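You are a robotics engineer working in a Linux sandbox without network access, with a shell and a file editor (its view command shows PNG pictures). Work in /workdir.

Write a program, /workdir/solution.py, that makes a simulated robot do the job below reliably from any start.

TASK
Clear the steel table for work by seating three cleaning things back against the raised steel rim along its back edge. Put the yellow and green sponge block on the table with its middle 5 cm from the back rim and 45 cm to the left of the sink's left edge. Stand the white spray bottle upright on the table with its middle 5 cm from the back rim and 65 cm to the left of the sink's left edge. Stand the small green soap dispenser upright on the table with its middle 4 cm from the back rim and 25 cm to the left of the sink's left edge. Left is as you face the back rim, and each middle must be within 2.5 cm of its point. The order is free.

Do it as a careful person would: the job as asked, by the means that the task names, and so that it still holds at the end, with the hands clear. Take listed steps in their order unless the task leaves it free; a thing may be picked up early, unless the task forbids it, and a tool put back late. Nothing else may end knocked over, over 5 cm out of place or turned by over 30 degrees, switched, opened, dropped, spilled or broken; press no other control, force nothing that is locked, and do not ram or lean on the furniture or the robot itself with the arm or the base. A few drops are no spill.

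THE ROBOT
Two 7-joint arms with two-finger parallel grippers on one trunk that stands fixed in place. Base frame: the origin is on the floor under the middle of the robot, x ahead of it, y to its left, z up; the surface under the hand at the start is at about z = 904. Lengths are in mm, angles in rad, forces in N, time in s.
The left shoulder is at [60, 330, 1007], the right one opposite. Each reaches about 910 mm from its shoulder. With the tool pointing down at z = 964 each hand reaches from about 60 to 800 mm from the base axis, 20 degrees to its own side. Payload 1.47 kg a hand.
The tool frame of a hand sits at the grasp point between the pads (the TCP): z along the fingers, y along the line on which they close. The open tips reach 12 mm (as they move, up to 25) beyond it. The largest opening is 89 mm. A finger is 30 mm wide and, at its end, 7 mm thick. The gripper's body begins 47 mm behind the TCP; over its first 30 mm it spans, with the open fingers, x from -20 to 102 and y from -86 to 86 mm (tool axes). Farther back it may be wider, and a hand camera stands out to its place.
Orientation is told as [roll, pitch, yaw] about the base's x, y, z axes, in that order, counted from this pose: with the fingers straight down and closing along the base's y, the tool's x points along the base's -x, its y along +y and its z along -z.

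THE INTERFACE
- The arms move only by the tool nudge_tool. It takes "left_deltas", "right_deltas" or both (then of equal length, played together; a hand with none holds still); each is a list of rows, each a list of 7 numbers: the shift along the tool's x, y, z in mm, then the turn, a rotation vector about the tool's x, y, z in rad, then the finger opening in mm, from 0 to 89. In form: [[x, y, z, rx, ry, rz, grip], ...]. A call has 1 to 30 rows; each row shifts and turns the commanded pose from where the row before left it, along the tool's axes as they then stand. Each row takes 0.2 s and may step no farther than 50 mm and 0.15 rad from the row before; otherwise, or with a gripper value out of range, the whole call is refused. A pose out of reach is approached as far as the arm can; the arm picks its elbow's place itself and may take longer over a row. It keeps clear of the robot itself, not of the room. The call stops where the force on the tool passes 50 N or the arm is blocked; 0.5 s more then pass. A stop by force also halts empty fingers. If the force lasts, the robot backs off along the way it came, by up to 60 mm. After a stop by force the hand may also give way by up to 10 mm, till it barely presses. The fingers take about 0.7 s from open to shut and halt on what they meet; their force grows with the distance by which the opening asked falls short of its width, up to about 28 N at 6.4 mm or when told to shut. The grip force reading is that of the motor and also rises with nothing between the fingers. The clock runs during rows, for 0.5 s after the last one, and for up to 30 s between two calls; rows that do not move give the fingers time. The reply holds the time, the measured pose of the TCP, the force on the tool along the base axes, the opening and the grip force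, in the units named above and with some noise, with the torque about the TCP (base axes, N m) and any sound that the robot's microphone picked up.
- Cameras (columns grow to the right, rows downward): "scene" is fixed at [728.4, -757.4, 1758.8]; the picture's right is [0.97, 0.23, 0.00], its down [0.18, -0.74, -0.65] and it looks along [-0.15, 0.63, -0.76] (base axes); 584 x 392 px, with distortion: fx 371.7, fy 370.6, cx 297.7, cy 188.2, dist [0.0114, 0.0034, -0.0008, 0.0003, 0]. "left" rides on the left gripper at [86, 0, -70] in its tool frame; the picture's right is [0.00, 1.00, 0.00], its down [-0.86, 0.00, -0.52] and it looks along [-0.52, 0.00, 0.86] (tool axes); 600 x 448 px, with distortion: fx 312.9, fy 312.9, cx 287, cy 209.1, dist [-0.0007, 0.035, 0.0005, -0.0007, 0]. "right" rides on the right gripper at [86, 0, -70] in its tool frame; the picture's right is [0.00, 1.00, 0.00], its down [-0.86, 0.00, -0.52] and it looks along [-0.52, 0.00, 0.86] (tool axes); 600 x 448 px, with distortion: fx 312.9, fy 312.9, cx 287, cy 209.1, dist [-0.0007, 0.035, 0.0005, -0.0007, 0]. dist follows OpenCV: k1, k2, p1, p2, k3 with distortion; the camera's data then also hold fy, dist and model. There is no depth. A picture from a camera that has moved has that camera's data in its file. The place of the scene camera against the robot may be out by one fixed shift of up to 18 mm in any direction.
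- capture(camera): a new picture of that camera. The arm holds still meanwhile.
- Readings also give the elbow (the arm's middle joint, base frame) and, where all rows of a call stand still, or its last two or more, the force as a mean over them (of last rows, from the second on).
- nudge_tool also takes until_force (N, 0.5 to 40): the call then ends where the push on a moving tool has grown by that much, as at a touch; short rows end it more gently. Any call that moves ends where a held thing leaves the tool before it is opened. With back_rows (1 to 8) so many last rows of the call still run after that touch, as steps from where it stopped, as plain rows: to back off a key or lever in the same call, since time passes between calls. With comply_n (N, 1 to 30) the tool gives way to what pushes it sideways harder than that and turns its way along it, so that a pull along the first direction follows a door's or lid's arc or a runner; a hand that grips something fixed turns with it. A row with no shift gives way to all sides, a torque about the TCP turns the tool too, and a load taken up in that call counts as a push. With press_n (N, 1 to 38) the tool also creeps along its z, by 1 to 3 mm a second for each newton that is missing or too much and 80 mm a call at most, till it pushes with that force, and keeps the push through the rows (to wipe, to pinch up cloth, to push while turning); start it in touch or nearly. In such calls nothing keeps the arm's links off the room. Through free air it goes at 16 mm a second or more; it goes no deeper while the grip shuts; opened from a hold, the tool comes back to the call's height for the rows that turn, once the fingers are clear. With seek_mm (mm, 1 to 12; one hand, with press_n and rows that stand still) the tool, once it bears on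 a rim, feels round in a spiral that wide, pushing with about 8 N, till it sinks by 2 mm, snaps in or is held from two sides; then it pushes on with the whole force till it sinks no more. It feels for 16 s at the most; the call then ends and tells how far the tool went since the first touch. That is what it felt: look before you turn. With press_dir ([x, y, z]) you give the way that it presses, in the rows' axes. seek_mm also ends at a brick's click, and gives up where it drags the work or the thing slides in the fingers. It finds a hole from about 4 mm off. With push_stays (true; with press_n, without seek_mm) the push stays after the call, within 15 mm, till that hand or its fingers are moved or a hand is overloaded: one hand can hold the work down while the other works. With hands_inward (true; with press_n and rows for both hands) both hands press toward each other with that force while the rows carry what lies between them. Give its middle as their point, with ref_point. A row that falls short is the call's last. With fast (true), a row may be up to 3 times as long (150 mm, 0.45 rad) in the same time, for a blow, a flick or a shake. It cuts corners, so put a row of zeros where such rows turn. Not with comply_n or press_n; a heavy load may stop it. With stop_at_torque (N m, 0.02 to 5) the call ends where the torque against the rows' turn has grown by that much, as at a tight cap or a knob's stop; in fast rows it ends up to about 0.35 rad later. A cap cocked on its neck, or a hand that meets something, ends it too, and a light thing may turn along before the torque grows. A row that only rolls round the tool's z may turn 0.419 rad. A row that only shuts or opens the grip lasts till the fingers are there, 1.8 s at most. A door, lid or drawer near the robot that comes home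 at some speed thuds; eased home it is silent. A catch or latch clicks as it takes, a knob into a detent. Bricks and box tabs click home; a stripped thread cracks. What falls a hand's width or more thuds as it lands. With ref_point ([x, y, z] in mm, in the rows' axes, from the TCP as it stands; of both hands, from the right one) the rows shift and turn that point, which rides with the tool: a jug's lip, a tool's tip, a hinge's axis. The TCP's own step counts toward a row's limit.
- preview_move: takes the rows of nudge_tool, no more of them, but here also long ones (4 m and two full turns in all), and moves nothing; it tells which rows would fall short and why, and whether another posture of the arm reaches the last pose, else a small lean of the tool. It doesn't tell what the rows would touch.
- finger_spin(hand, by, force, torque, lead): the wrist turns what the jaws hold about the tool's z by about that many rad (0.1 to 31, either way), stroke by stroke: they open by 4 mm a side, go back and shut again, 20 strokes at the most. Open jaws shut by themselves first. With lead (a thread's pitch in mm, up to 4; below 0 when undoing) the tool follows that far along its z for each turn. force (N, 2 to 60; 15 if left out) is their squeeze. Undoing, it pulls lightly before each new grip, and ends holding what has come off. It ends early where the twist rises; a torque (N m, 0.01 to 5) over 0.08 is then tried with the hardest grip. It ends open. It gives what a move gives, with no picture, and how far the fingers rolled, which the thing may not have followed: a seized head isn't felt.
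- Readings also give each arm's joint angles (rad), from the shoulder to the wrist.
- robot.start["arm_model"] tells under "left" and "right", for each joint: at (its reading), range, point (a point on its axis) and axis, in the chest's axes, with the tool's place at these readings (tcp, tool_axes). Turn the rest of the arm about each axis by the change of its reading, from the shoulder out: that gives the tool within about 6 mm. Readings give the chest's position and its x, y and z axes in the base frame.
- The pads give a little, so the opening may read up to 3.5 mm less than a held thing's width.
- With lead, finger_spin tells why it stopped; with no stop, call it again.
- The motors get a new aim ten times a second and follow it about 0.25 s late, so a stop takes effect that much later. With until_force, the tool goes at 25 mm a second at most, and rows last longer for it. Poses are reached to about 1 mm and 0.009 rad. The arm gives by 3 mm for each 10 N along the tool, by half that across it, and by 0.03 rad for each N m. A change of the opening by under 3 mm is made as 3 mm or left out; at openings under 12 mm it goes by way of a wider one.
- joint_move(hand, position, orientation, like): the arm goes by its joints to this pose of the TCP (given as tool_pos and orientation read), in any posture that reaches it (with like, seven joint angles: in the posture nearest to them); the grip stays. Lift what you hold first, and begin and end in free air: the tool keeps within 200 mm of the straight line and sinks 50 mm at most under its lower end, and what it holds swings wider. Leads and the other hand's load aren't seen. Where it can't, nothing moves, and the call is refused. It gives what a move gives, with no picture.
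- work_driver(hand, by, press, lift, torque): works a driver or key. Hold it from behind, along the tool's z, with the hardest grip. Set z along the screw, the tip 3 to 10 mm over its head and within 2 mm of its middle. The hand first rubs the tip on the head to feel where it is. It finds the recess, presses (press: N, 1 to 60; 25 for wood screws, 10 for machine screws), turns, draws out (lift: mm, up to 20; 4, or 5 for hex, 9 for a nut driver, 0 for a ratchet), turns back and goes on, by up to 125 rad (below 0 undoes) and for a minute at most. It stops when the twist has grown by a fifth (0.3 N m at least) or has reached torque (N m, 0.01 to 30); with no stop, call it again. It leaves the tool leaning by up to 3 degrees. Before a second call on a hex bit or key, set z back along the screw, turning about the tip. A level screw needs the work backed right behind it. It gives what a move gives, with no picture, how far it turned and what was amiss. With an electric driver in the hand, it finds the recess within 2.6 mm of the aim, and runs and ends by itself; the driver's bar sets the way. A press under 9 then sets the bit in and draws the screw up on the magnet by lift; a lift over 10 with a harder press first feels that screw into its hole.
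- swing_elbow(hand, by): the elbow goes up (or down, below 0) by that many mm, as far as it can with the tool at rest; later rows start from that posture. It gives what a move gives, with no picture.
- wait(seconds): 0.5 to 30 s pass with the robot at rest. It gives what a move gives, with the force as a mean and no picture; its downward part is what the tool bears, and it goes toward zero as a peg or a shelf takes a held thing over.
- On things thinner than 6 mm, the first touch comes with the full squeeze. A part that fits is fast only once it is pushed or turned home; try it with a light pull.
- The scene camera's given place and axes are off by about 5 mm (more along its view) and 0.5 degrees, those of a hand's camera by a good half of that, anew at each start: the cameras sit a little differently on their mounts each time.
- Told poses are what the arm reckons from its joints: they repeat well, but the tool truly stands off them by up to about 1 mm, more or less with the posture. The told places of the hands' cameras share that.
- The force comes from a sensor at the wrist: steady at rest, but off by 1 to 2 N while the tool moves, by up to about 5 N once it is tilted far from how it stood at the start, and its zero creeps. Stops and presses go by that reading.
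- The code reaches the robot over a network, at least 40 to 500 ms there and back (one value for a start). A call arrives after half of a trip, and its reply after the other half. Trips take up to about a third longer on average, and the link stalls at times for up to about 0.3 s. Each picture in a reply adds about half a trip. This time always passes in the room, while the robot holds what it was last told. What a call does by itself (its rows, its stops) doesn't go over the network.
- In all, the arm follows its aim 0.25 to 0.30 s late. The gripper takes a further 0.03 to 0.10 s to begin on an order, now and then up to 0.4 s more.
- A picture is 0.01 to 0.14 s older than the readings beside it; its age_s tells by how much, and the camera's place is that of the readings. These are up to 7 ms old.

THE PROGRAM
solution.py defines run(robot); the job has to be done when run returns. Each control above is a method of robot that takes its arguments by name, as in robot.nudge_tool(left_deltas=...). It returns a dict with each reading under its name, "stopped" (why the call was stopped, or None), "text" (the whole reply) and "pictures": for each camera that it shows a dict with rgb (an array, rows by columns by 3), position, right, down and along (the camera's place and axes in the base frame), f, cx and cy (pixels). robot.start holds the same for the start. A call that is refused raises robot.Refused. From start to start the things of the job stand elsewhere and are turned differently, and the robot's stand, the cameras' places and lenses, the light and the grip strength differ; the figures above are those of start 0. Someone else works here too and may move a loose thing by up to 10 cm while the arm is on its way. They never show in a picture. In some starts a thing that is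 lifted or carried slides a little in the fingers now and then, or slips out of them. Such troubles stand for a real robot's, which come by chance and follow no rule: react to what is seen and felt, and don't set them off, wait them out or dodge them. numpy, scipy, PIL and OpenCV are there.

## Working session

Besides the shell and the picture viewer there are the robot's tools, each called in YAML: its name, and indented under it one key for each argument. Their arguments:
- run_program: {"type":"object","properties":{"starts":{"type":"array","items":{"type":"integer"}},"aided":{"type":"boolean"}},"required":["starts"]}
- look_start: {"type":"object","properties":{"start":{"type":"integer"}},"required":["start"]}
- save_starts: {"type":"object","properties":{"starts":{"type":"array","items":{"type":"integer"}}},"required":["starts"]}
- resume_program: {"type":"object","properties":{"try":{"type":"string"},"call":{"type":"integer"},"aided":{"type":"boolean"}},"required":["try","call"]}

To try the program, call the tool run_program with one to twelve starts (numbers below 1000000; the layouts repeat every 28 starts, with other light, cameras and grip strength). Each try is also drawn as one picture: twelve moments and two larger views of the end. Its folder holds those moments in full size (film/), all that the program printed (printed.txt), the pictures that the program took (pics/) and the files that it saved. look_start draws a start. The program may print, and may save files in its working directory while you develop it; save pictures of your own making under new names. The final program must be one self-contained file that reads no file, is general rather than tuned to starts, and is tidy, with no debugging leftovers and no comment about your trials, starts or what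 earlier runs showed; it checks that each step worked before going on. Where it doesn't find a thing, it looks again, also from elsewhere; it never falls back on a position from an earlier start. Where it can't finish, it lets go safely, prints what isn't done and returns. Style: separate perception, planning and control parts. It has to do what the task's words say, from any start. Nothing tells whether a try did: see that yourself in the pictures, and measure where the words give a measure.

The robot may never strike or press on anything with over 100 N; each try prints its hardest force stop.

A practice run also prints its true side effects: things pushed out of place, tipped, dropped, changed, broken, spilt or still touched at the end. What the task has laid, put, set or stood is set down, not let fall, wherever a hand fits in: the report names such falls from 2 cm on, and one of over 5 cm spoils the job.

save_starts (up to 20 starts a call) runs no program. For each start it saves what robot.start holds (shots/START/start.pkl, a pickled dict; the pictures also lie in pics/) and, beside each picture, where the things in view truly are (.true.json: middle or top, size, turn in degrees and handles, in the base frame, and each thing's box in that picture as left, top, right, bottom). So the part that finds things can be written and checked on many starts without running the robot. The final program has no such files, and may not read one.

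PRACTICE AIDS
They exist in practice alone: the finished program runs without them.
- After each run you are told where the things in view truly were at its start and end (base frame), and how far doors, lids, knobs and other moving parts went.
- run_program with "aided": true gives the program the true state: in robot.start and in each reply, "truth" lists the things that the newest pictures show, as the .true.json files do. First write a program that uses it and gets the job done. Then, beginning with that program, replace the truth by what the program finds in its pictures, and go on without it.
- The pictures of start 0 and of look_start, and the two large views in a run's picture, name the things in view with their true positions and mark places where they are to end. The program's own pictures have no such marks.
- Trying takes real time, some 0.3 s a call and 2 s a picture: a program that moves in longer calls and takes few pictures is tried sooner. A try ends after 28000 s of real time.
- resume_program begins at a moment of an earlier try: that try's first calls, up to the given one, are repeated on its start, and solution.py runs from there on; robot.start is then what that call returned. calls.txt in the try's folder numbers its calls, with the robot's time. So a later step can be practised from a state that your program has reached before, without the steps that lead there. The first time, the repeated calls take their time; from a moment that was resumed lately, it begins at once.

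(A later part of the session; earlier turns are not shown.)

```bash
cd /workdir && sed -n 860,1230p solution.py
```

```text
        swings = [[]] + [[np.array([arm.shoulder[0] + 480, y, HOVER_Z + 30, end[3], 0, min(end[5], 50 * DEG)])]
                         for y in (0.5 * arm.shoulder[1], arm.shoulder[1])]
        for swing, leave, arrive in product(swings, overhead(start), overhead(end)):
            ways = [start] + leave + swing + arrive + [end]
            last = self.trace(arm, q, ways, opening)
            if last is not None:
                return ways, last
        return None

    def first_route(self, arm, tool):
        """A way home for a hand that points down: up, round about its own axis, and home. None if it is not safe."""
        for near in (np.pi, -np.pi, 0.0):
            start = waypoint(tool, near)
            high = moved(start, max(TABLE_Z + 325 - start[2], 0) * UP)
            ways = [start, high, high * (1, 1, 1, 0, 0, 0), arm.home]
            if self.trace(arm, self.postures[arm.hand], ways, OPEN) is not None:
                return ways
        return None


# A grasp holds the tool at `seat` in the thing's frame. The hand comes in with `opening` and leaves with
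# `release`; once the jaws have shut to `width`, the thing is at `load` in the tool's frame.
Grasp = namedtuple("Grasp", "seat opening width release load cost")


def keeps_off(solid, tool, opening, run=0.0):
    """Whether the hand keeps off a solid on a straight run up to `tool` (in the solid's frame)."""
    spheres = (hand_spheres(tool * Frame(-back * UP), opening) for back in np.arange(0, run + 1, 6.0))
    return not any(solid.touches(centres, radii + 4) for centres, radii in spheres)


def neck_grasps(name, height, tilts):
    """Grasps from the side on a bottle's neck and collar, clear of its trigger or pump."""
    shape, grasps = SHAPES[name], []
    for heading, (tilt, cost) in product(np.arange(-120, 121, 10) * DEG, tilts):
        seat = tool_frame(backed_off(np.array([0, 0, height, heading, 0, tilt * DEG]), NECK_AHEAD))
        if keeps_off(shape.solid, seat, 66, STAND_OFF) and all(keeps_off(shape.head, seat, g) for g in (31, 43, 55)):
            grasps.append(Grasp(seat, 66.0, 31.0, 56.0, seat.inverse(), cost))
    return grasps


def sponge_grasps():
    """Grasps across the sponge's width; skewed or leaning ones reach farther but cost more."""
    grasps = []
    for side, tilt, back, skew, lean in product((0, np.pi), (10, 25, 38, 48, 56, 62), (0, 16),
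                                                (0, -10, 10, -18, 18), (0, -10, 10)):
        if lean and (not back or not skew):
            continue
        way = np.array([0, 0, 0, side, lean * DEG, tilt * DEG])
        tips = [(x, y * (g / 2 + 7), finger_reach(g)) for x in (-15, 15) for y in (-1, 1) for g in (OPEN, 50)]
        way[2] = 4 - tool_frame(way).outward(tips)[:, 2].min()
        way[0] = -np.cos(side) * (back + 8 * np.sin(tilt * DEG))
        held = tool_frame(way)
        seat = Frame(R=turn(2, skew * DEG)) * held
        cost = back / 25 + (skew / 11) ** 2 + 0.5 * abs(lean) + max(tilt - 50, 0) / 12
        grasps.append(Grasp(seat, OPEN, 46.0, 72.0 + 0.94 * abs(skew), held.inverse(), cost))
    return grasps


GRASPS = {
    SPRAY: neck_grasps(SPRAY, 195, [(80, 0), (70, 0.5), (90, 0.4), (60, 1.5)]),
    SOAP: neck_grasps(SOAP, 127, [(70, 0), (60, 0.4), (78, 0.3), (50, 1.0)]),
    SPONGE: sponge_grasps(),
}


@cache
def tool_axes(name, held):
    """The tool's positions and directions in a thing's frame, for each grasp before or after the jaws shut."""
    tools = [grasp.load.inverse() if held else grasp.seat for grasp in GRASPS[name]]
    return np.array([tool.p for tool in tools]), np.array([tool.R[:, 2] for tool in tools])


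def strains(arm, name, pose, held=False):
    """An arm's strain for each grasp of a thing at a pose."""
    positions, directions = tool_axes(name, held)
    return arm.strain(pose.outward(positions), directions @ pose.R.T)


def likeness(directions, direction):
    return np.exp(-np.sum((directions - direction) ** 2, axis=-1) / 0.3 ** 2)


# A move: the arm goes by `reach` to the stand-off of `seat`, takes the thing there,
# follows `carry` and sets it down at `place`, where its pose is `target`.
Move = namedtuple("Move", "name arm grasp reach seat carry place target")


class Planner:
    """Finds the next pick-and-place: arm, grasp, way across the table and place."""

    def __init__(self, world):
        self.world, self.picks = world, {}

    def goal_pose(self, name, yaw, spare=0.0):
        """The pose at the goal, drawn back as far as the thing needs to clear the rim, and that distance."""
        shape, R = SHAPES[name], turn(2, yaw)
        foot = (shape.hull[shape.hull[:, 2] < RIM_HEIGHT] - shape.middle) @ R.T
        x, y = GOALS[name]
        back = max(x + foot[:, 0].max() + RIM_GAP, spare)
        return self.world.bench * Frame((np.array([x - back, y, 0]) - R @ shape.middle) * (1, 1, 0), R), back

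    def goal_targets(self, name):
        """Pairs (cost, pose): near the point and flat against the rim is best."""
        targets = []
        for yaw in np.arange(0, 360, 10) * DEG:
            pose, back = self.goal_pose(name, yaw)
            askew = abs(np.cos(yaw)) * (name != SPONGE)
            if back < 13:
                targets.append(((back / 7) ** 2 + 2 * askew, pose))
            if back < 4:
                targets.append((2 + 2 * askew, self.goal_pose(name, yaw, 8)[0]))
        return targets

    def is_free(self, name, target):
        points = target.outward(SHAPES[name].hull[SHAPES[name].hull[:, 2] > 3])
        return not self.world.hits(points, np.zeros(len(points)), name)

    def pick(self, name, arm, grasp):
        """(reach, seat, posture at the seat) from the arm's home, or None."""
        world, pose = self.world, self.world.things[name]
        seat = waypoint(pose * grasp.seat, arm.bearing(pose.p))
        before = backed_off(seat, STAND_OFF)
        if any(world.hits(*hand_spheres(tool_frame(way), grasp.opening), name) for way in (seat, before)):
            return None
        found = world.route(arm, world.postures[arm.hand], arm.home, before, grasp.opening)
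        q = found and world.trace(arm, found[1], [before, seat], grasp.opening, name)
        return None if q is None else (found[0], seat, q)

    def carries(self, name, seat, place):
        """Ways from seat to place, each with the drop that it must allow: round things first, then over low ones."""
        bench = self.world.bench
        spots = [bench.outward((x, y, 0)) for x in (-110, -220, -330, -440, -550) for y in range(100, 1000, 110)]
        for lift, drop in ((LIFT[name], LIFT[name] - 4), (LIFT[name], 0), (46.0, 0)):
            start, end = moved(seat, lift * UP), moved(place, lift * UP)
            last = moved(end, -45 * bench.R[:, 0])
            yield [start, last, end], drop
            yield [start, np.r_[start[:3], last[3:]], last, end], drop
            yield [start, np.r_[last[:3], start[3:]], last, end], drop
            lengths = [np.linalg.norm((s - start[:3])[:2]) + np.linalg.norm((s - last[:3])[:2]) for s in spots]
            for index, share in product(np.argsort(lengths)[:14], (0.5, 0.0, 1.0)):
                via = start + share * (last - start)
                via[:2] = spots[index][:2]
                yield [start, via, last, end], drop

    def carry(self, name, arm, q, seat, place, grasp):
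        """A safe way for the held thing from seat to place from which the hand can leave, or None."""
        world, hull, away = self.world, SHAPES[name].hull[::3], backed_off(place, STAND_OFF)
        after = world.with_thing(name, tool_frame(place) * grasp.load)

        def passes(ways, drop):
            tools = [tool_frame(way) for a, b in zip(ways, ways[1:]) for way in between(a, b, 25, 0.2)]
            points = np.vstack([(tool * grasp.load).outward(hull) for tool in tools]) - drop * UP
            return not world.hits(points, np.full(len(points), 2.0), name)

        for ways in islice((ways for ways, drop in self.carries(name, seat, place) if passes(ways, drop)), 8):
            end = world.trace(arm, q, [seat, ways[0]], grasp.width, name)       # straight up, the load meets nothing
            end = None if end is None else world.trace(arm, end, ways + [place], grasp.width, name, grasp.load)
            end = None if end is None else after.trace(arm, end, [place, away], grasp.release, name)
            if end is not None and after.route(arm, end, away, arm.home, grasp.release):
                return ways
        return None

    def move(self, name, targets, tries):
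        """The cheapest safe move of a thing to one of the targets, or None. What is like a failed try goes last."""
        world, pose, arms = self.world, self.world.things[name], list(self.world.arms.values())
        targets = [(cost, target) for cost, target in targets if self.is_free(name, target)]
        if not targets:
            return None
        own, picking = np.array([grasp.cost for grasp in GRASPS[name]]), tool_axes(name, False)[1]
        placing = np.array([picking @ target.R.T for _, target in targets])
        costs = np.array([[own + strains(arm, name, pose) + strains(arm, name, target, held=True) + cost
                           + 0.4 * pose.angle_to(target) for cost, target in targets] for arm in arms])
        while tries > 0 and np.isfinite(costs.min()):
            side, spot, index = np.unravel_index(costs.argmin(), costs.shape)
            arm, target, grasp, key = arms[side], targets[spot][1], GRASPS[name][index], (name, side, index)
            costs[side, spot, index], tool = np.inf, target * grasp.load.inverse()
            if world.hits(*hand_spheres(tool, grasp.release), name):
                continue
            tries -= 1
            if key not in self.picks:
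                self.picks[key] = self.pick(name, arm, grasp)
            if self.picks[key] is None:
                costs[side] += likeness(picking, picking[index])
                costs[side, :, index] = np.inf
                continue
            reach, seat, q = self.picks[key]
            place = waypoint(tool, arm.bearing(target.p))
            carry = self.carry(name, arm, q, seat, place, grasp)
            if carry is not None:
                return Move(name, arm, grasp, reach, seat, carry, place, target)
            costs[side] += likeness(picking, picking[index]) * (0.3 + likeness(placing, placing[spot, index]))
        return None

    def direct(self, name, tries):
        return self.move(name, self.goal_targets(name), tries)

    def parking_spots(self, name):
        """Free poses on the table, easy to reach from the thing's place and toward its goal; best first, and varied."""
        world, pose, arms = self.world, self.world.things[name], self.world.arms.values()
        own, goals = np.array([grasp.cost for grasp in GRASPS[name]]), self.goal_targets(name)
        first = {arm: own + strains(arm, name, pose) for arm in arms}
        second = {arm: own + np.min([cost + strains(arm, name, goal, held=True) for cost, goal in goals], axis=0)
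                  for arm in arms}
        others, ranked, spots = [other.p for key, other in world.things.items() if key != name], [], []
        for x, y, yaw in product((-200, -290, -380, -470), range(130, 900, 90), np.arange(0, 360, 30) * DEG):
            spot = world.bench * Frame((x, y, 0), turn(2, yaw))
            there = {arm: strains(arm, name, spot) for arm in arms}
            cost = sum(min(np.min(step[arm] + there[arm]) for arm in arms) for step in (first, second))
            if np.isfinite(cost) and all(np.linalg.norm(spot.p - p) > 170 for p in others) and self.is_free(name, spot):
                ranked.append((cost + np.linalg.norm(spot.p - pose.p) / 250 + 0.4 * pose.angle_to(spot), spot))
        for _, spot in sorted(ranked, key=lambda row: row[0]):
            if all(np.linalg.norm(spot.p - other.p) > 130 or spot.angle_to(other) > 1.0 for other in [pose, *spots]):
                spots.append(spot)
        return spots

    def next_move(self, pending):
        """The move to make now: a thing to its goal, the tallest first, or else to a spot that opens such a move."""
        for tries, name in product((10, 40), pending):
            move = self.direct(name, tries)
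            if move:
                return move
        spots = {name: self.parking_spots(name) for name in pending}
        for rank, name in product(range(20), pending):
            move = rank < len(spots[name]) and self.move(name, [(0.0, spots[name][rank])], 8)
            if move and any(Planner(self.world.with_thing(name, move.target)).direct(other, 8) for other in pending):
                return move
        return None


def plan_move(world, pending):
    """The next move or None; only where things stand too close for any other does the arm come nearer to them."""
    return Planner(world).next_move(pending) or Planner(world.tight()).next_move(pending)


def place_below(move, way):
    """Where the tool would set its load down if the move ended at a waypoint."""
    return np.array([*way[:2], move.place[2], way[3], *move.place[4:]])


# ======================================================================================
# Control
# ======================================================================================

class Trouble(Exception):
    """A step did not go as planned."""


class Stuck(Exception):
    """A hand can't be freed of its load, so it must not move on."""


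class Driver:
    """Turns waypoints into robot calls, checks that they were reached and keeps the latest readings."""

    FREE, NEAR, CREEP = 36.0, 8.0, 1.2        # mm per row
    FELL_SHORT = "it fell short"

    def __init__(self, robot):
        self.robot, self.reading = robot, robot.start
        self.heading = dict.fromkeys(HANDS, 0.0)
        self.asked = dict.fromkeys(HANDS, OPEN)
        self.unladen = dict.fromkeys(HANDS, 0.0)
        self.balanced = dict.fromkeys(HANDS, 0.0)

    def tool(self, hand):
        turned = Rotation.from_euler("xyz", self.reading[hand + "_orientation"]).as_matrix()
        return Frame(self.reading[hand + "_tool_pos"], turned @ np.diag([-1.0, 1.0, -1.0]))

    def way(self, hand):
        return waypoint(self.tool(hand), self.heading[hand])

    def posture(self, hand):
        return np.array(self.reading[hand + "_joint angles"])

    def opening(self, hand):
        return self.reading[hand + "_opening"]

    def squeeze(self, hand):
        return self.reading[hand + "_finger_force"]

    def force(self, hand):
        return np.array(self.reading[hand + "_force"])

    def feel(self, hand):
        """The mean force on a hand at rest."""
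        self.call(self.robot.wait, seconds=0.5)
        return self.force(hand)

    def moment(self, hand):
        """The moment on a hand (N mm, tool axes) about the place of a bottle's neck between its fingers."""
        axes = self.tool(hand).R
        about_tcp = 1000 * np.array(self.reading[hand + "_moment"]) @ axes
        return about_tcp - np.cross(NECK_AHEAD * UP, self.force(hand) @ axes)

    def tare(self, hand, weight=0.0):
        """Zeroes the wrist sensor, which drifts as the hand turns, while a known weight hangs straight from it."""
        self.unladen[hand] = self.feel(hand)[2] + weight
        self.balanced[hand] = self.moment(hand)

    def weight(self, hand):
        return self.unladen[hand] - self.feel(hand)[2]

    def bears_weight(self, hand):
        return self.weight(hand) > 1.5

    def weight_offset(self, hand):
        """How far the weight on a hand has shifted sideways since the last tare."""
        weight = self.weight(hand)
        return np.cross(self.tool(hand).R @ (self.moment(hand) - self.balanced[hand]), UP) / max(weight, 1)

    def call(self, control, **arguments):
        """Makes a robot call; tells why it was stopped or refused, if it was."""
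        try:
            self.reading = control(**arguments)
        except self.robot.Refused as refusal:
            return f"refused: {refusal}"
        return self.reading["stopped"]

    def send(self, hand, rows, **options):
        return self.call(self.robot.nudge_tool, **{hand + "_deltas": np.array(rows, float).tolist()}, **options)

    def slide(self, hand, end, step, **options):
        """Moves straight to a waypoint, easing in and out; tells why it stopped early, if it did."""
        start = self.way(hand)
        if np.linalg.norm(end[:3] - start[:3]) < 2 and np.abs(end[3:] - start[3:]).max() < 0.02:
            return None
        count = len(between(start, end, step, min(0.13, 0.007 * step + 0.01)))
        pace = np.concatenate([[0.3, 0.7], np.ones(count - 2), [0.7, 0.3]]) if count > 3 else np.ones(count)
        ways = start + np.outer(np.cumsum(pace) / pace.sum(), end - start)
        for chunk in np.array_split(ways, -(-len(ways) // 30)):
            rows, last = [], self.tool(hand)
            for tool in map(tool_frame, chunk):
                change = last.inverse() * tool
                rows.append([*change.p, *Rotation.from_matrix(change.R).as_rotvec(), self.asked[hand]])
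                last = tool
            stopped = self.send(hand, rows, **options)
            self.heading[hand] = chunk[len(chunk) // 2 if stopped else -1][3]
            if stopped:
                return stopped
            tool = self.tool(hand)
            if np.linalg.norm(tool.p - last.p) > 9 or tool.angle_to(last) > 0.08:
                return self.FELL_SHORT
        return None

    def follow(self, hand, way, step, **options):
        """A slide that has to get there."""
        stopped = self.slide(hand, way, step, **options)
        if stopped:
            raise Trouble(f"{hand} arm: {stopped}")

    def grip(self, hand, opening, rows=1):
        """Brings the fingers to an opening, evenly over so many rows."""
        openings = np.linspace(self.opening(hand), opening, rows + 1)[1:]
        self.asked[hand] = opening
        self.send(hand, [[0] * 6 + [np.clip(g, 0, OPEN)] for g in [*openings, opening, opening]])

    def lower(self, hand, floor, touch):
        """Creeps down until the force has grown by `touch`, to the height `floor` at most."""
        end, before = self.way(hand), self.force(hand)[2]
        end[2] = floor
        for _ in range(4):
            stopped = self.slide(hand, end, self.CREEP, until_force=touch)
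            if not stopped or self.force(hand)[2] - before > 0.5 * touch:
                return

    def give_way(self, hand, free, floor):
        """Steps aside until the sideways force is `free` again, and down to `floor` at most while it bears weight."""
        for _ in range(5):
            sink, here = self.bears_weight(hand), self.way(hand)
```

```bash
cd /workdir && sed -n 1230,1580p solution.py
```

```text
            sink, here = self.bears_weight(hand), self.way(hand)
            push = (self.force(hand) - free) * (1, 1, 0)
            step = 6 * push / np.linalg.norm(push) if np.linalg.norm(push) > 0.8 else np.zeros(3)
            step[2] = -np.clip(here[2] - floor, 0, 6) if sink else 0.0
            if np.linalg.norm(step) < 2:
                return
            self.slide(hand, moved(here, step), 2 * self.CREEP, until_force=5)

    def take_posture(self, hand, way, posture):
        tool = tool_frame(way)
        orientation = Rotation.from_matrix(tool.R @ np.diag([-1.0, 1.0, -1.0])).as_euler("xyz")
        stopped = self.call(self.robot.joint_move, hand=hand, position=tool.p.tolist(),
                            orientation=orientation.tolist(), like=posture.tolist())
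        if stopped:
            raise Trouble(f"{hand} arm: {stopped}")
        self.heading[hand] = way[3]


# ======================================================================================
# The job
# ======================================================================================

TOLERANCE = 25.0     # what the task allows
AIM = 16.0           # a thing that is measured to be farther off than this is moved again
ATTEMPTS = 16        # moves in all
HITCHES = 14         # stops and new grips in one move
SLACK = 9.0          # how far a thing may slide down in the fingers before it is gripped afresh
SPRAY_HANGS = 6.2    # N; with more than this on the hand, the spray bottle is clear of the table
SPRAY_SWING = 1.55   # how much farther than its weight its foot swings out from under its neck

# The jaws shut to `shut`, then read within `held`, and are just off the thing at `loose`.
# A change of `touch` in the force means that the table bears the thing, or that it has met something.
# Open fingers on which it is caught may go down by `sink` to get out from under it. Its `weight` is in N.
Handling = namedtuple("Handling", "shut held loose touch sink weight")
HANDLING = {
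    SPRAY: Handling(shut=0, held=(26, 41), loose=42, touch=5.0, sink=20, weight=7.9),
    SOAP: Handling(shut=0, held=(26, 38), loose=39, touch=2.6, sink=6, weight=2.7),
    SPONGE: Handling(shut=44, held=(42, 52), loose=72, touch=3.0, sink=0, weight=0.2),
}


def gap(name, pose, other):
    """The distance and the turn between two poses of a standing thing."""
    ends = 2 if name == SPONGE else 1
    return np.linalg.norm(pose.p - other.p), abs(wrap(ends * (pose.yaw - other.yaw))) / ends


class Job:
    """Looks, plans and moves one thing at a time until all three are seen at their places."""

    def __init__(self, robot):
        self.driver = Driver(robot)
        self.eyes = Eyes(robot, {hand: self.driver.tool(hand) for hand in HANDS})
        self.world = World({hand: Arm(hand, robot.start) for hand in HANDS})

    def run(self):
        for arm in self.world.arms.values():
            self.unfold(arm)
            self.eyes.calibrate(arm.hand)
        self.survey()
        idle = 0
        for _ in range(ATTEMPTS):
            pending = [name for name in SHAPES if self.world.miss(name) > AIM]
            if not pending or idle > 1:
                break
            move = plan_move(self.now(), [name for name in pending if name in self.world.things])
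            idle = 0 if move else idle + 1
            if move:
                self.make(move)
            self.survey()

    def report(self):
        for name in SHAPES:
            if name not in self.world.things:
                print(f"Not done: the {name} was not found standing on the table.")
            elif self.world.miss(name) > TOLERANCE:
                print(f"Not done: the {name} is {self.world.miss(name):.0f} mm from its place.")

    def now(self):
        """The world with the arms as they stand."""
        self.world.postures = {hand: self.driver.posture(hand) for hand in HANDS}
        return self.world

    # ---- the empty hand

    def unfold(self, arm):
        """Brings an arm from its start to its home."""
        driver, hand = self.driver, arm.hand
        ways = self.now().first_route(arm, driver.tool(hand))
        if ways:
            driver.heading[hand] = ways[0][3]
        self.go_home(arm, ways)

    def withdraw(self, arm):
        """Brings an arm home from wherever it is."""
        driver, hand, world = self.driver, arm.hand, self.now()
        trip = (arm, driver.posture(hand), driver.way(hand), arm.home, driver.asked[hand])
        found = world.route(*trip) or world.tight().route(*trip)
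        self.go_home(arm, found and found[0])

    def go_home(self, arm, ways):
        """Follows a way home; without one, or if it is blocked, the hand feels its way up first."""
        driver, hand = self.driver, arm.hand
        if not ways or any(driver.slide(hand, way, driver.FREE) for way in ways[1:]):
            here = driver.way(hand)
            driver.slide(hand, moved(here, max(HOVER_Z + 60 - here[2], 10) * UP), driver.NEAR, until_force=8)
        if driver.asked[hand] != OPEN:
            driver.grip(hand, OPEN)
        driver.take_posture(hand, arm.home, arm.home_posture())

    # ---- looking

    def views_from(self, arm, lookout):
        """The view from a lookout, if the arm can go there safely."""
        driver, hand = self.driver, arm.hand
        if self.now().trace(arm, driver.posture(hand), [arm.home, lookout], OPEN) is None:
            return []
        driver.slide(hand, lookout, driver.FREE)
        view = self.eyes.view(hand)
        self.go_home(arm, [lookout, arm.home])
        return [view]

    def survey(self):
        """Looks from more and more places until the known poses are borne out or all things are found anew."""
        arms, views = self.world.arms.values(), [self.eyes.view(hand) for hand in HANDS]
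        for count, lookouts in enumerate(zip(*(arm.lookouts for arm in arms)), 1):
            if self.bears_out(views):
                return
            for arm, lookout in zip(arms, lookouts):
                views += self.views_from(arm, lookout)
            if count > 1 and self.take_stock(views):
                return

    def bears_out(self, views):
        world = self.world
        return len(world.things) == len(SHAPES) and all(
            self.agrees(name, track(name, views, world.things, world.bench)) for name in SHAPES)

    def agrees(self, name, pose):
        known = self.world.things.get(name)
        return pose is not None and known is not None and np.all(np.less(gap(name, pose, known), (7, 10 * DEG)))

    def take_stock(self, views):
        """Finds the bench and what stands on it; tells whether all three things are there."""
        world = self.world
        world.bench = world.bench or find_bench(views)
        if world.bench is not None:
            world.things, world.litter = find_things(views, world.bench), find_litter(views, world.bench)
        return len(world.things) == len(SHAPES)

    def watch(self, view, names):
        """The poses at which a view shows things; it is trouble if one of them has been moved."""
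        world = self.world
        poses = {name: track(name, [view], world.things, world.bench) for name in names}
        for name, pose in poses.items():
            if pose is not None and has_moved(name, view, world.things, pose):
                world.things[name] = pose
                raise Trouble(f"the {name} has been moved")
        return poses

    # ---- one move

    def make(self, move):
        """Tries a move; whatever comes of it, the arm ends at home with nothing in its hand."""
        try:
            move = self.approach(move)
            self.close_in(move)
            self.carry(move)
        except Trouble as trouble:
            print(f"Starting over with the {move.name}: {trouble}.")
        self.withdraw(move.arm)

    def approach(self, move):
        """Brings the open hand in front of the thing, looking on the way; gives the move aimed anew from there."""
        driver, hand, name = self.driver, move.arm.hand, move.name
        driver.asked[hand] = move.grasp.opening
        for start, end in zip(move.reach, move.reach[1:]):
            low = end[2] < HOVER_Z
            for way in between(start, end, 100 if low else np.inf, np.inf):
                driver.follow(hand, way, driver.FREE, **({"until_force": 15} if low else {}))
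                seen = self.watch(self.eyes.view(hand), self.world.things)[name]
        if seen is None:
            raise Trouble("it is not where it was")
        known, self.world.things[name] = self.world.things[name], seen
        if np.any(np.greater(gap(name, seen, known), (12, 14 * DEG))):
            raise Trouble("it does not stand as was thought")
        return move._replace(seat=moved(move.seat, seen.p - known.p),
                             carry=[moved(move.carry[0], seen.p - known.p), *move.carry[1:]])

    def close_in(self, move):
        """Brings the fingers round the thing; in trouble they back out again."""
        driver, hand = self.driver, move.arm.hand
        try:
            for back in (40, 0):
                driver.follow(hand, backed_off(move.seat, back), driver.NEAR, until_force=10)
                self.watch(self.eyes.view(hand, 2), [move.name])
        except Trouble:
            driver.slide(hand, backed_off(move.seat, STAND_OFF), driver.NEAR)
            raise

    def carry(self, move):
        """Takes the thing to its place in short legs; whenever it has slipped, it is set down and gripped afresh."""
        hold = Hold(move.name, move.grasp.load)
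        legs = [way for start, end in zip(move.carry, move.carry[1:]) for way in between(start, end, 80, 0.7)]
        try:
            self.lift(move, hold, move.seat)
            for _ in range(len(legs) + HITCHES):
                if not self.sits_well(move, hold):
                    self.lift(move, hold, self.seat_anew(move))
                    legs = legs or move.carry[-1:]
                elif not legs:
                    return
                elif self.advance(move, legs[0]):
                    legs = legs[1:]
            raise Trouble("it keeps slipping or sticking")
        finally:
            self.let_go(move, hold)

    def holds(self, move):
        low, high = HANDLING[move.name].held
        return low < self.driver.opening(move.arm.hand) < high and self.driver.squeeze(move.arm.hand) > 2.5

    def lift(self, move, hold, seat):
        """Grips the thing between the fingers and raises it to the height at which it is carried."""
        driver, hand = self.driver, move.arm.hand
        driver.tare(hand)
        driver.grip(hand, HANDLING[move.name].shut, 3)
        if not self.holds(move):
            raise Trouble("the fingers missed it")
        hold.begin(self.eyes.view(hand, 2), driver.tool(hand))
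        driver.follow(hand, moved(seat, (move.carry[-1][2] - move.place[2]) * UP), driver.NEAR)

    def sits_well(self, move, hold):
        """Feels and looks whether the thing hangs as it should, and whether the others have kept their places."""
        hand, name, world = move.arm.hand, move.name, self.world
        if not self.holds(move):
            raise Trouble("it slipped out of the fingers")
        view, tool = self.eyes.view(hand, 2), self.driver.tool(hand)
        hold.update(view, tool)
        world.things[name] = hold.pose(tool)
        self.watch(view, [other for other in world.things if other != name])
        askew = name == SPRAY and (self.driver.weight(hand) < SPRAY_HANGS or self.swing(hand).any())
        if askew or hold.drop(tool) > SLACK:
            return False
        self.driver.tare(hand, HANDLING[name].weight)
        return True

    def swing(self, hand):
        """How far the hanging spray bottle's foot has swung out, as it does when its head comes down on a finger."""
        swing = SPRAY_SWING * self.driver.weight_offset(hand)
        length = np.linalg.norm(swing)
        return swing * min(1, 70 / length) if length > 22 else np.zeros(3)

    def advance(self, move, way):
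        """Carries the thing toward a waypoint until the force changes; tells whether it got there."""
        driver, hand, touch = self.driver, move.arm.hand, HANDLING[move.name].touch
        start, before = driver.way(hand), driver.force(hand)
        stopped = driver.slide(hand, way, driver.NEAR, until_force=touch)
        if stopped == driver.FELL_SHORT:
            raise Trouble("the arm can't take it any farther")
        if stopped and np.hypot(*(driver.force(hand) - before)[:2]) > touch + 2:
            driver.slide(hand, start, driver.NEAR)
            raise Trouble("it has met something")
        return not stopped

    def feel_for_foot(self, move):
        """The swing of the spray bottle's foot; if it rests on the table, it is raised clear to feel that."""
        driver, hand = self.driver, move.arm.hand
        weight = driver.weight(hand)
        if weight < SPRAY_HANGS and (weight > 1.5 or self.holds(move)):
            driver.slide(hand, moved(driver.way(hand), 15 * UP), driver.NEAR)
            weight = driver.weight(hand)
        return self.swing(hand) if weight >= SPRAY_HANGS else np.zeros(3)

    def set_down(self, move, sink=0.0):
        """Lowers the thing until the table bears it, eases the jaws off and follows it as it settles on its foot."""
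        driver, hand, handling = self.driver, move.arm.hand, HANDLING[move.name]
        swing = self.feel_for_foot(move) if move.name == SPRAY else np.zeros(3)
        place, free = place_below(move, driver.way(hand)), driver.feel(hand)
        driver.lower(hand, place[2] - 10, handling.touch)
        driver.grip(hand, max(handling.loose, driver.asked[hand]), 3)
        driver.slide(hand, moved(place, swing - sink * UP), 2 * driver.CREEP, until_force=8)
        driver.grip(hand, move.grasp.release, 3)
        driver.give_way(hand, free, place[2] - handling.sink)

    def find_released(self, move, view, way):
        """Where a view shows a thing standing that was let go at a waypoint; None if it is not there."""
        world, pose = self.world, tool_frame(way) * move.grasp.load
        expected = world.things[move.name] = on_table(*pose.p[:2], pose.yaw)
        seen = track(move.name, [view], world.things, world.bench)
        if seen is None or np.linalg.norm(seen.p - expected.p) > 35:
            return None
        world.things[move.name] = seen
        return moved(way, seen.p - expected.p)

    def centre(self, move):
        """Brings the opened fingers evenly round a thing on the table, so that it leans on neither of them.

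        Gives the waypoint at which they are so, or None if the thing is not seen standing between them.
        """
        driver, hand = self.driver, move.arm.hand
        for _ in range(4):
            here = driver.way(hand)
            way = self.find_released(move, self.eyes.view(hand, 2), here)
            if way is None or np.linalg.norm(way[:2] - here[:2]) < 5:
                break
            driver.slide(hand, way, 2 * driver.CREEP, until_force=8)
        return way

    def seat_anew(self, move):
        """Sets the thing down and brings the opened fingers to their seat on it, wherever it has come to stand."""
        self.set_down(move)
        way = self.centre(move)
        if way is None:
            raise Trouble("it does not stand where it was set down")
        seat = place_below(move, way)
        self.driver.follow(move.arm.hand, seat, self.driver.NEAR, until_force=8)
        return seat

    def let_go(self, move, hold):
        """Sets the thing down if it is still on the hand, and backs the hand off it until it stays behind."""
        driver, hand = self.driver, move.arm.hand
        if self.holds(move) or driver.bears_weight(hand):
            self.set_down(move)
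        for again in range(4):
            wide = move.name == SPONGE and (again or self.world.has_room_to_open(driver.way(hand), SPONGE))
            driver.grip(hand, OPEN if wide else move.grasp.release, 5)
            if move.name == SOAP:       # it is too light for the wrist to feel it leaning on a finger
                self.centre(move)
            here = driver.way(hand)
            driver.slide(hand, backed_off(here, STAND_OFF), driver.NEAR, until_force=10)
            view = self.eyes.view(hand, 2)
            stands = self.find_released(move, view, place_below(move, here)) is not None
            if stands or not (driver.bears_weight(hand) or hold.update(view, driver.tool(hand))):
                return
            raised = moved(driver.way(hand), 12 * UP)
            for way in (raised, np.r_[here[:2], raised[2:]]):
                driver.slide(hand, way, driver.NEAR, until_force=8)
            self.set_down(move, HANDLING[move.name].sink)
        raise Stuck(f"the {move.name} stands on the table but is caught on the {hand} hand")


def run(robot):
    job = Job(robot)
    try:
        job.run()
    except (Trouble, Stuck) as trouble:
        print(f"Giving up: {trouble}.")
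    job.report()
```

```bash
cd /workdir && awk 'length>120' solution.py | wc -l; grep -n "open(\|truth\|import " solution.py; cp solution.py dev/solution_v2.py; cat dev/ev.py | head -60; cat dev/askew.py
```

```text
0
7:from collections import namedtuple
8:from copy import copy
9:from functools import cache
10:from itertools import islice, product
12:import cv2
13:import numpy as np
14:from scipy.spatial.transform import Rotation
794:    def has_room_to_open(self, way, name):
1555:            wide = move.name == SPONGE and (again or self.world.has_room_to_open(driver.way(hand), SPONGE))
import sys,glob,re,pickle,numpy as np
for d in sorted(glob.glob(sys.argv[1])):
    L=open(d+'/log.txt').read().split('\n')
    st,shots=pickle.load(open(d+'/shots.pkl','rb'))
    T=shots[-1]['truth']; out=d.split('/')[-1]
    if 'steel table top' in T:
        t=np.array(T['steel table top']['top'][:2])
        for n,g in (('spray bottle',(290,180)),('soap dispenser',(300,-220)),('sponge',(290,-20))):
            out+=' %s %.0f'%(n[:3],np.linalg.norm(T[n]['centre'][:2]-t-g))
    out+=' push %s'%[round(float(np.hypot(*map(float,l.split('[')[1].strip(' ]').split()[:2]))),1) for l in L if 'give_way' in l]+' moves %d'%sum(l.startswith('MOVE') for l in L)+' reseat %d'%sum(l.startswith('SEAT_ANEW') for l in L)
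    cur=None; rel=[]; mx=0
    for l in L+['MOVE']:
        if l.startswith('MOVE'):
            if len(rel)>1:
                r=np.array(rel); dv=np.linalg.norm(r-r[0],axis=1).max()
                if dv>4.5 and 'spo' not in cur or dv>8: out+=' [slide %s %.0f]'%(cur,dv)
            cur=l[5:8]; rel=[]
        m=re.search(r'true rel \[(.*)\] (\S+)',l)
        if m:
            v=[float(x) for x in m.group(1).split()]
            if v[2]<80: rel.append(v)
        m=re.search(r'\], -?[\d.]+, (\d+)\)',l)
        if m: mx=max(mx,int(m.group(1)))
    out+=' maxtilt %d'%mx
    print(out)
    for l in L:
        if l.startswith(('PRINT','REFUSED')): print('     ',l[:160])


# harness: the soap only, gripped high and askew, moved between the table and its goal
VARIANTS=[(13,6,-6),(13,6,6),(13,9,-9),(13,9,0),(12,4,-12),(13,12,5)]
VAR=[None]
_lift=Job.lift
def lift(self,move,hold,seat):
    if VAR[0] is None: return _lift(self,move,hold,seat)
    up,lean,swing=VAR[0]; VAR[0]=None; d,h=self.driver,move.arm.hand
    side=np.sign((tool_frame(seat).R[:,1])@self.world.things[SOAP].R[:,0])   # which finger lies under the nozzle
    t=tool_frame(seat); neck=t.outward(NECK_AHEAD*UP)
    w=seat+np.array([0,0,0,0,side*lean*DEG,swing*DEG]); w[:3]=neck+(up-0.35*lean)*UP-NECK_AHEAD*tool_frame(w).R[:,2]
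    d.grip(h,44,2); d.slide(h,w,3); d.tare(h); d.grip(h,0,3)
    d.slide(h,moved(w,20*UP),d.NEAR); d.slide(h,moved(seat,26*UP),d.NEAR)
    hold.begin(self.eyes.view(h,2),d.tool(h))
    log('ASKEW',(up,lean,swing),d.tool(h).inward(REC.truth[SOAP]['centre']),REC.truth[SOAP].get('tilt'))
Job.lift=lift
def jrun(self):
    for arm in self.world.arms.values(): self.unfold(arm); self.eyes.calibrate(arm.hand)
    self.survey()
    for v in VARIANTS:
        if SOAP not in self.world.things: print('lost'); return
        move=Planner(self.now()).direct(SOAP,40)
        if move is None: print('no move'); return
        VAR[0]=v; n=len(SD); self.make(move); self.survey(); t=REC.truth[SOAP]
        print(v,move.arm.hand,np.degrees(move.place[3:]).round(),'set-downs',len(SD)-n,'off',(np.array(t['centre'])-move.target.outward(SHAPES[SOAP].middle))[:2].round(),'tilt',t.get('tilt'))
Job.run=jrun; Job.report=lambda self:None
SD=[]; _sd2=Job.set_down
def sd2(self,*a): SD.append(1); return _sd2(self,*a)
Job.set_down=sd2
```

run_program:
  starts: [146,147,148,149,150,151,152,153,154,155,156,157]

```text
start 146: the program ran to its end; ended at 363 s after 208 calls; force stops 0; side effects: none; picture: runs/040_start146/film.png
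truly, at the start (base frame, mm): sponge middle [706.0, 148.0, 920.0]; steel table top top [490.0, 230.0, 904.0], turned -90.0 degrees; spray bottle middle [396.0, 442.0, 1039.0], turned -90.0 degrees; soap dispenser middle [331.0, -15.0, 972.0], turned -90.0 degrees; soap dispenser pump middle [331.0, -5.0, 1062.0], slid to -0.0 (shut 0.0, open 13.0); red jar lid middle [467.0, 550.0, 907.0], turned -90.0 degrees
truly, at the end (base frame, mm): sponge middle [774.0, 209.0, 920.0]; steel table top top [490.0, 230.0, 904.0], turned -90.0 degrees; spray bottle middle [782.0, 409.0, 1039.0], turned -120.0 degrees; soap dispenser middle [792.0, 10.0, 972.0], turned -87.0 degrees; tap spout middle [632.0, -464.0, 1200.0], turned to 0.0 degrees (shut 0.0, open 140.0)
truly, parts that move: soap dispenser pump slides from 0 (shut) to 13 (open) mm: -0 at the start, -0 to -0 on the way, -0 at the end; tap spout turns from 0 (shut) to 140 (open) degrees: 0 at the start, 0 to 0 on the way, 0 at the end; soap bottle flip lid turns from 0 (shut) to 165 (open) degrees: 152 at the start, 152 to 152 on the way, 152 at the end; spray bottle trigger turns from 0 (shut) to 20 (open) degrees: -0 at the start, -0 to -0 on the way, -0 at the end; tap lever turns from 0 (shut) to 42 (open) degrees: 0 at the start, 0 to 0 on the way, 0 at the end; tap temperature knob turns from 0 (shut) to 90 (open) degrees: -0 at the start, -0 to -0 on the way, -0 at the end

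start 147: the program ran to its end; ended at 351 s after 210 calls; force stops 0; side effects: none; picture: runs/040_start147/film.png
truly, at the start (base frame, mm): sponge middle [188.0, -62.0, 920.0]; steel table top top [490.0, 30.0, 904.0], turned -90.0 degrees; spray bottle middle [631.0, 228.0, 1039.0], turned -90.0 degrees; soap dispenser middle [569.0, -280.0, 972.0], turned -90.0 degrees; soap dispenser pump middle [569.0, -270.0, 1062.0], slid to -0.0 (shut 0.0, open 13.0); spray bottle trigger middle [631.0, 265.0, 1129.0], turned to -0.0 degrees (shut 0.0, open 20.0); red jar lid middle [398.0, 264.0, 907.0], turned -90.0 degrees
truly, at the end (base frame, mm): sponge middle [771.0, 12.0, 920.0]; steel table top top [490.0, 30.0, 904.0], turned -90.0 degrees; spray bottle middle [779.0, 211.0, 1039.0], turned -91.0 degrees; soap dispenser middle [788.0, -189.0, 972.0], turned -97.0 degrees
truly, parts that move: soap dispenser pump slides from 0 (shut) to 13 (open) mm: -0 at the start, -0 to -0 on the way, -0 at the end; spray bottle trigger turns from 0 (shut) to 20 (open) degrees: -0 at the start, -0 to -0 on the way, -0 at the end; tap spout turns from 0 (shut) to 140 (open) degrees: 0 at the start, 0 to 0 on the way, 0 at the end

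start 148: the program ran to its end; ended at 372 s after 208 calls; force stops 0; side effects: none; picture: runs/040_start148/film.png
truly, at the start (base frame, mm): sponge middle [360.0, 94.0, 920.0]; steel table top top [490.0, -70.0, 904.0], turned -90.0 degrees; spray bottle middle [653.0, 151.0, 1039.0], turned -90.0 degrees; soap dispenser middle [652.0, -432.0, 972.0], turned -90.0 degrees; spray bottle trigger middle [653.0, 188.0, 1129.0], turned to -0.0 degrees (shut 0.0, open 20.0); red jar lid middle [470.0, 250.0, 907.0], turned -90.0 degrees; soap dispenser pump middle [652.0, -422.0, 1062.0], slid to -0.0 (shut 0.0, open 13.0)
truly, at the end (base frame, mm): sponge middle [773.0, -90.0, 920.0]; steel table top top [490.0, -70.0, 904.0], turned -90.0 degrees; spray bottle middle [782.0, 109.0, 1039.0], turned -91.0 degrees; soap dispenser middle [793.0, -291.0, 972.0], turned -89.0 degrees
truly, parts that move: spray bottle trigger turns from 0 (shut) to 20 (open) degrees: -0 at the start, -0 to -0 on the way, -0 at the end; soap dispenser pump slides from 0 (shut) to 13 (open) mm: -0 at the start, -0 to -0 on the way, -0 at the end; tap spout turns from 0 (shut) to 140 (open) degrees: 0 at the start, 0 to 0 on the way, 0 at the end; tap lever turns from 0 (shut) to 42 (open) degrees: 0 at the start, 0 to 0 on the way, 0 at the end; tap temperature knob turns from 0 (shut) to 90 (open) degrees: -0 at the start, -0 to -0 on the way, -0 at the end
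Starting over with the soap dispenser: it slipped out of the fingers.

start 149: the program ran to its end; ended at 555 s after 261 calls; force stops 0; side effects: none; picture: runs/040_start149/film.png
truly, at the start (base frame, mm): sponge middle [216.0, -155.0, 920.0]; steel table top top [490.0, 30.0, 904.0], turned -90.0 degrees; spray bottle middle [248.0, 177.0, 1039.0], turned -90.0 degrees; soap dispenser middle [462.0, -251.0, 972.0], turned -90.0 degrees; spray bottle trigger middle [248.0, 214.0, 1129.0], turned to -0.0 degrees (shut 0.0, open 20.0); soap dispenser pump middle [462.0, -241.0, 1062.0], slid to -0.0 (shut 0.0, open 13.0); red jar lid middle [398.0, 307.0, 907.0], turned -90.0 degrees
truly, at the end (base frame, mm): sponge middle [770.0, 10.0, 920.0]; steel table top top [490.0, 30.0, 904.0], turned -90.0 degrees; spray bottle middle [779.0, 208.0, 1039.0], turned -120.0 degrees; soap dispenser middle [788.0, -190.0, 972.0], turned -90.0 degrees
truly, parts that move: spray bottle trigger turns from 0 (shut) to 20 (open) degrees: -0 at the start, -0 to -0 on the way, -0 at the end; soap dispenser pump slides from 0 (shut) to 13 (open) mm: -0 at the start, -0 to -0 on the way, -0 at the end; tap spout turns from 0 (shut) to 140 (open) degrees: 0 at the start, 0 to 0 on the way, 0 at the end; tap lever turns from 0 (shut) to 42 (open) degrees: 0 at the start, 0 to 0 on the way, 0 at the end
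Starting over with the spray bottle: it slipped out of the fingers.

start 150: the program ran to its end; ended at 340 s after 187 calls; force stops 0; side effects: none; picture: runs/040_start150/film.png
truly, at the start (base frame, mm): sponge middle [478.0, -80.0, 920.0]; steel table top top [590.0, -70.0, 904.0], turned -90.0 degrees; spray bottle middle [404.0, 165.0, 1039.0], turned -90.0 degrees; soap dispenser middle [835.0, -356.0, 972.0], turned -90.0 degrees; spray bottle trigger middle [404.0, 202.0, 1129.0], turned to -0.0 degrees (shut 0.0, open 20.0); red jar lid middle [597.0, 250.0, 907.0], turned -90.0 degrees
truly, at the end (base frame, mm): sponge middle [873.0, -92.0, 920.0]; steel table top top [590.0, -70.0, 904.0], turned -90.0 degrees; spray bottle middle [879.0, 108.0, 1039.0], turned -120.0 degrees; soap dispenser middle [889.0, -293.0, 972.0], turned -91.0 degrees
truly, parts that move: spray bottle trigger turns from 0 (shut) to 20 (open) degrees: -0 at the start, -0 to -0 on the way, -0 at the end; silver drive wheel turns from 0 (shut) to 360 (open) degrees: 0 at the start, 0 to 0 on the way, 0 at the end; can opener head slides from 0 (shut) to 100 (open) mm: -0 at the start, -0 to -0 on the way, -0 at the end; soap dispenser pump slides from 0 (shut) to 13 (open) mm: -0 at the start, -0 to -0 on the way, -0 at the end; tap spout turns from 0 (shut) to 140 (open) degrees: 0 at the start, 0 to 0 on the way, 0 at the end; tap lever turns from 0 (shut) to 42 (open) degrees: 0 at the start, 0 to 0 on the way, 0 at the end; tap temperature knob turns from 0 (shut) to 90 (open) degrees: -0 at the start, -0 to -0 on the way, -0 at the end

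start 151: the program ran to its end; ended at 352 s after 194 calls; force stops 0; side effects: none; picture: runs/040_start151/film.png
truly, at the start (base frame, mm): sponge middle [391.0, -171.0, 920.0]; steel table top top [490.0, -70.0, 904.0], turned -90.0 degrees; spray bottle middle [462.0, 206.0, 1039.0], turned -90.0 degrees; soap dispenser middle [527.0, -198.0, 972.0], turned -90.0 degrees; soap dispenser pump middle [527.0, -188.0, 1062.0], slid to -0.0 (shut 0.0, open 13.0); red jar lid middle [398.0, 380.0, 907.0], turned -90.0 degrees
truly, at the end (base frame, mm): sponge middle [775.0, -95.0, 920.0]; steel table top top [490.0, -70.0, 904.0], turned -90.0 degrees; spray bottle middle [781.0, 106.0, 1039.0], turned -105.0 degrees; soap dispenser middle [791.0, -295.0, 972.0], turned -98.0 degrees
truly, parts that move: soap dispenser pump slides from 0 (shut) to 13 (open) mm: -0 at the start, -0 to -0 on the way, -0 at the end; spray bottle trigger turns from 0 (shut) to 20 (open) degrees: -0 at the start, -0 to -0 on the way, -0 at the end; tap spout turns from 0 (shut) to 140 (open) degrees: 0 at the start, 0 to 0 on the way, 0 at the end

start 152: the program ran to its end; ended at 429 s after 235 calls; force stops 0; side effects: none; picture: runs/040_start152/film.png
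truly, at the start (base frame, mm): sponge middle [311.0, 4.0, 920.0]; steel table top top [540.0, -20.0, 904.0], turned -90.0 degrees; spray bottle middle [400.0, 356.0, 1039.0], turned -90.0 degrees; soap dispenser middle [411.0, -174.0, 972.0], turned -90.0 degrees; spray bottle trigger middle [400.0, 392.0, 1129.0], turned to -0.0 degrees (shut 0.0, open 20.0); soap dispenser pump middle [411.0, -164.0, 1062.0], slid to -0.0 (shut 0.0, open 13.0); red jar lid middle [319.0, 300.0, 907.0], turned -90.0 degrees
truly, at the end (base frame, mm): sponge middle [820.0, -41.0, 920.0]; steel table top top [540.0, -20.0, 904.0], turned -90.0 degrees; spray bottle middle [823.0, 156.0, 1039.0], turned -128.0 degrees; soap dispenser middle [833.0, -240.0, 972.0], turned -125.0 degrees
truly, parts that move: spray bottle trigger turns from 0 (shut) to 20 (open) degrees: -0 at the start, -0 to -0 on the way, -0 at the end; soap dispenser pump slides from 0 (shut) to 13 (open) mm: -0 at the start, -0 to -0 on the way, -0 at the end; can opener head slides from 0 (shut) to 100 (open) mm: -0 at the start, -0 to -0 on the way, -0 at the end; can opener crank turns from 0 (shut) to 360 (open) degrees: 0 at the start, 0 to 0 on the way, 0 at the end; silver drive wheel turns from 0 (shut) to 360 (open) degrees: 0 at the start, 0 to 0 on the way, 0 at the end; silver roller arm slides from 0 (shut) to 3 (open) mm: -0 at the start, -0 to -0 on the way, -0 at the end; tap spout turns from 0 (shut) to 140 (open) degrees: 0 at the start, 0 to 0 on the way, 0 at the end

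start 153: the program ran to its end; ended at 324 s after 187 calls; force stops 0; side effects: none; picture: runs/040_start153/film.png
truly, at the start (base frame, mm): sponge middle [442.0, -45.0, 920.0]; steel table top top [540.0, 80.0, 904.0], turned -90.0 degrees; spray bottle middle [532.0, 380.0, 1039.0], turned -90.0 degrees; soap dispenser middle [532.0, -298.0, 972.0], turned -90.0 degrees; soap dispenser pump middle [532.0, -288.0, 1062.0], slid to -0.0 (shut 0.0, open 13.0); spray bottle trigger middle [532.0, 416.0, 1129.0], turned to -0.0 degrees (shut 0.0, open 20.0); red jar lid middle [448.0, 327.0, 907.0], turned -90.0 degrees
truly, at the end (base frame, mm): sponge middle [823.0, 63.0, 920.0]; steel table top top [540.0, 80.0, 904.0], turned -90.0 degrees; spray bottle middle [830.0, 265.0, 1039.0], turned -109.0 degrees; soap dispenser middle [838.0, -138.0, 972.0], turned -100.0 degrees
truly, parts that move: soap dispenser pump slides from 0 (shut) to 13 (open) mm: -0 at the start, -0 to -0 on the way, -0 at the end; spray bottle trigger turns from 0 (shut) to 20 (open) degrees: -0 at the start, -0 to -0 on the way, -0 at the end; tap spout turns from 0 (shut) to 140 (open) degrees: 0 at the start, 0 to 0 on the way, 0 at the end; tap lever turns from 0 (shut) to 42 (open) degrees: 0 at the start, 0 to 0 on the way, 0 at the end; tap temperature knob turns from 0 (shut) to 90 (open) degrees: -0 at the start, -0 to -0 on the way, -0 at the end

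start 154: the program ran to its end; ended at 355 s after 205 calls; force stops 0; side effects: none; picture: runs/040_start154/film.png
truly, at the start (base frame, mm): sponge middle [304.0, 72.0, 920.0]; steel table top top [490.0, 230.0, 904.0], turned -90.0 degrees; spray bottle middle [303.0, 620.0, 1039.0], turned -90.0 degrees; soap dispenser middle [329.0, -76.0, 972.0], turned -90.0 degrees; soap dispenser pump middle [329.0, -66.0, 1062.0], slid to -0.0 (shut 0.0, open 13.0); red jar lid middle [202.0, 550.0, 907.0], turned -90.0 degrees
truly, at the end (base frame, mm): sponge middle [775.0, 210.0, 920.0]; steel table top top [490.0, 230.0, 904.0], turned -90.0 degrees; spray bottle middle [780.0, 410.0, 1039.0], turned -132.0 degrees; soap dispenser middle [791.0, 9.0, 972.0], turned -91.0 degrees; tap spout middle [632.0, -464.0, 1200.0], turned to 0.0 degrees (shut 0.0, open 140.0)
truly, parts that move: soap dispenser pump slides from 0 (shut) to 13 (open) mm: -0 at the start, -0 to -0 on the way, -0 at the end; tap spout turns from 0 (shut) to 140 (open) degrees: 0 at the start, 0 to 0 on the way, 0 at the end; soap bottle flip lid turns from 0 (shut) to 165 (open) degrees: 152 at the start, 152 to 152 on the way, 152 at the end; spray bottle trigger turns from 0 (shut) to 20 (open) degrees: -0 at the start, -0 to -0 on the way, -0 at the end; can opener head slides from 0 (shut) to 100 (open) mm: -0 at the start, -0 to -0 on the way, -0 at the end; can opener crank turns from 0 (shut) to 360 (open) degrees: 0 at the start, 0 to 0 on the way, 0 at the end

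start 155: the program ran to its end; ended at 338 s after 195 calls; force stops 0; side effects: none; picture: runs/040_start155/film.png
truly, at the start (base frame, mm): sponge middle [756.0, -153.0, 920.0]; steel table top top [590.0, -20.0, 904.0], turned -90.0 degrees; spray bottle middle [434.0, 0.0, 1039.0], turned -90.0 degrees; soap dispenser middle [464.0, -442.0, 972.0], turned -90.0 degrees; spray bottle trigger middle [434.0, 37.0, 1129.0], turned to -0.0 degrees (shut 0.0, open 20.0); soap dispenser pump middle [464.0, -432.0, 1062.0], slid to -0.0 (shut 0.0, open 13.0); red jar lid middle [498.0, 141.0, 907.0], turned -90.0 degrees
truly, at the end (base frame, mm): sponge middle [872.0, -40.0, 920.0]; steel table top top [590.0, -20.0, 904.0], turned -90.0 degrees; spray bottle middle [876.0, 157.0, 1039.0], turned -130.0 degrees; soap dispenser middle [889.0, -240.0, 972.0], turned -97.0 degrees
truly, parts that move: spray bottle trigger turns from 0 (shut) to 20 (open) degrees: -0 at the start, -0 to -0 on the way, -0 at the end; soap dispenser pump slides from 0 (shut) to 13 (open) mm: -0 at the start, -0 to -0 on the way, -0 at the end; tap spout turns from 0 (shut) to 140 (open) degrees: 0 at the start, 0 to 0 on the way, 0 at the end; tap lever turns from 0 (shut) to 42 (open) degrees: 0 at the start, 0 to 0 on the way, 0 at the end

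start 156: the program ran to its end; ended at 378 s after 230 calls; force stops 0; side effects: none; picture: runs/040_start156/film.png
truly, at the start (base frame, mm): sponge middle [497.0, 27.0, 920.0]; steel table top top [490.0, -70.0, 904.0], turned -90.0 degrees; spray bottle middle [513.0, 162.0, 1039.0], turned -90.0 degrees; soap dispenser middle [425.0, -114.0, 972.0], turned -90.0 degrees; soap dispenser pump middle [425.0, -104.0, 1062.0], slid to -0.0 (shut 0.0, open 13.0); spray bottle trigger middle [513.0, 199.0, 1129.0], turned to -0.0 degrees (shut 0.0, open 20.0); red jar lid middle [280.0, 250.0, 907.0], turned -90.0 degrees
truly, at the end (base frame, mm): sponge middle [772.0, -93.0, 920.0]; steel table top top [490.0, -70.0, 904.0], turned -90.0 degrees; spray bottle middle [779.0, 106.0, 1039.0], turned -88.0 degrees; soap dispenser middle [787.0, -291.0, 972.0], turned -123.0 degrees
truly, parts that move: soap dispenser pump slides from 0 (shut) to 13 (open) mm: -0 at the start, -0 to -0 on the way, -0 at the end; spray bottle trigger turns from 0 (shut) to 20 (open) degrees: -0 at the start, -0 to -0 on the way, -0 at the end; tap spout turns from 0 (shut) to 140 (open) degrees: 0 at the start, 0 to 0 on the way, 0 at the end
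Starting over with the spray bottle: it does not stand where it was set down.

start 157: the program ran to its end; ended at 322 s after 179 calls; force stops 0; side effects: none; picture: runs/040_start157/film.png
truly, at the start (base frame, mm): sponge middle [559.0, -76.0, 920.0]; steel table top top [490.0, -20.0, 904.0], turned -90.0 degrees; spray bottle middle [559.0, 94.0, 1039.0], turned -90.0 degrees; soap dispenser middle [418.0, -447.0, 972.0], turned -90.0 degrees; spray bottle trigger middle [559.0, 130.0, 1129.0], turned to -0.0 degrees (shut 0.0, open 20.0); red jar lid middle [398.0, 143.0, 907.0], turned -90.0 degrees; soap dispenser pump middle [418.0, -437.0, 1062.0], slid to -0.0 (shut 0.0, open 13.0)
truly, at the end (base frame, mm): sponge middle [771.0, -37.0, 920.0]; steel table top top [490.0, -20.0, 904.0], turned -90.0 degrees; spray bottle middle [778.0, 160.0, 1039.0], turned -90.0 degrees; soap dispenser middle [789.0, -240.0, 972.0], turned -90.0 degrees
truly, parts that move: spray bottle trigger turns from 0 (shut) to 20 (open) degrees: -0 at the start, -0 to -0 on the way, -0 at the end; soap dispenser pump slides from 0 (shut) to 13 (open) mm: -0 at the start, -0 to -0 on the way, -0 at the end; tap spout turns from 0 (shut) to 140 (open) degrees: 0 at the start, 0 to 0 on the way, 0 at the end; tap lever turns from 0 (shut) to 42 (open) degrees: 0 at the start, 0 to 0 on the way, 0 at the end; tap temperature knob turns from 0 (shut) to 90 (open) degrees: -0 at the start, -0 to -0 on the way, -0 at the end
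```

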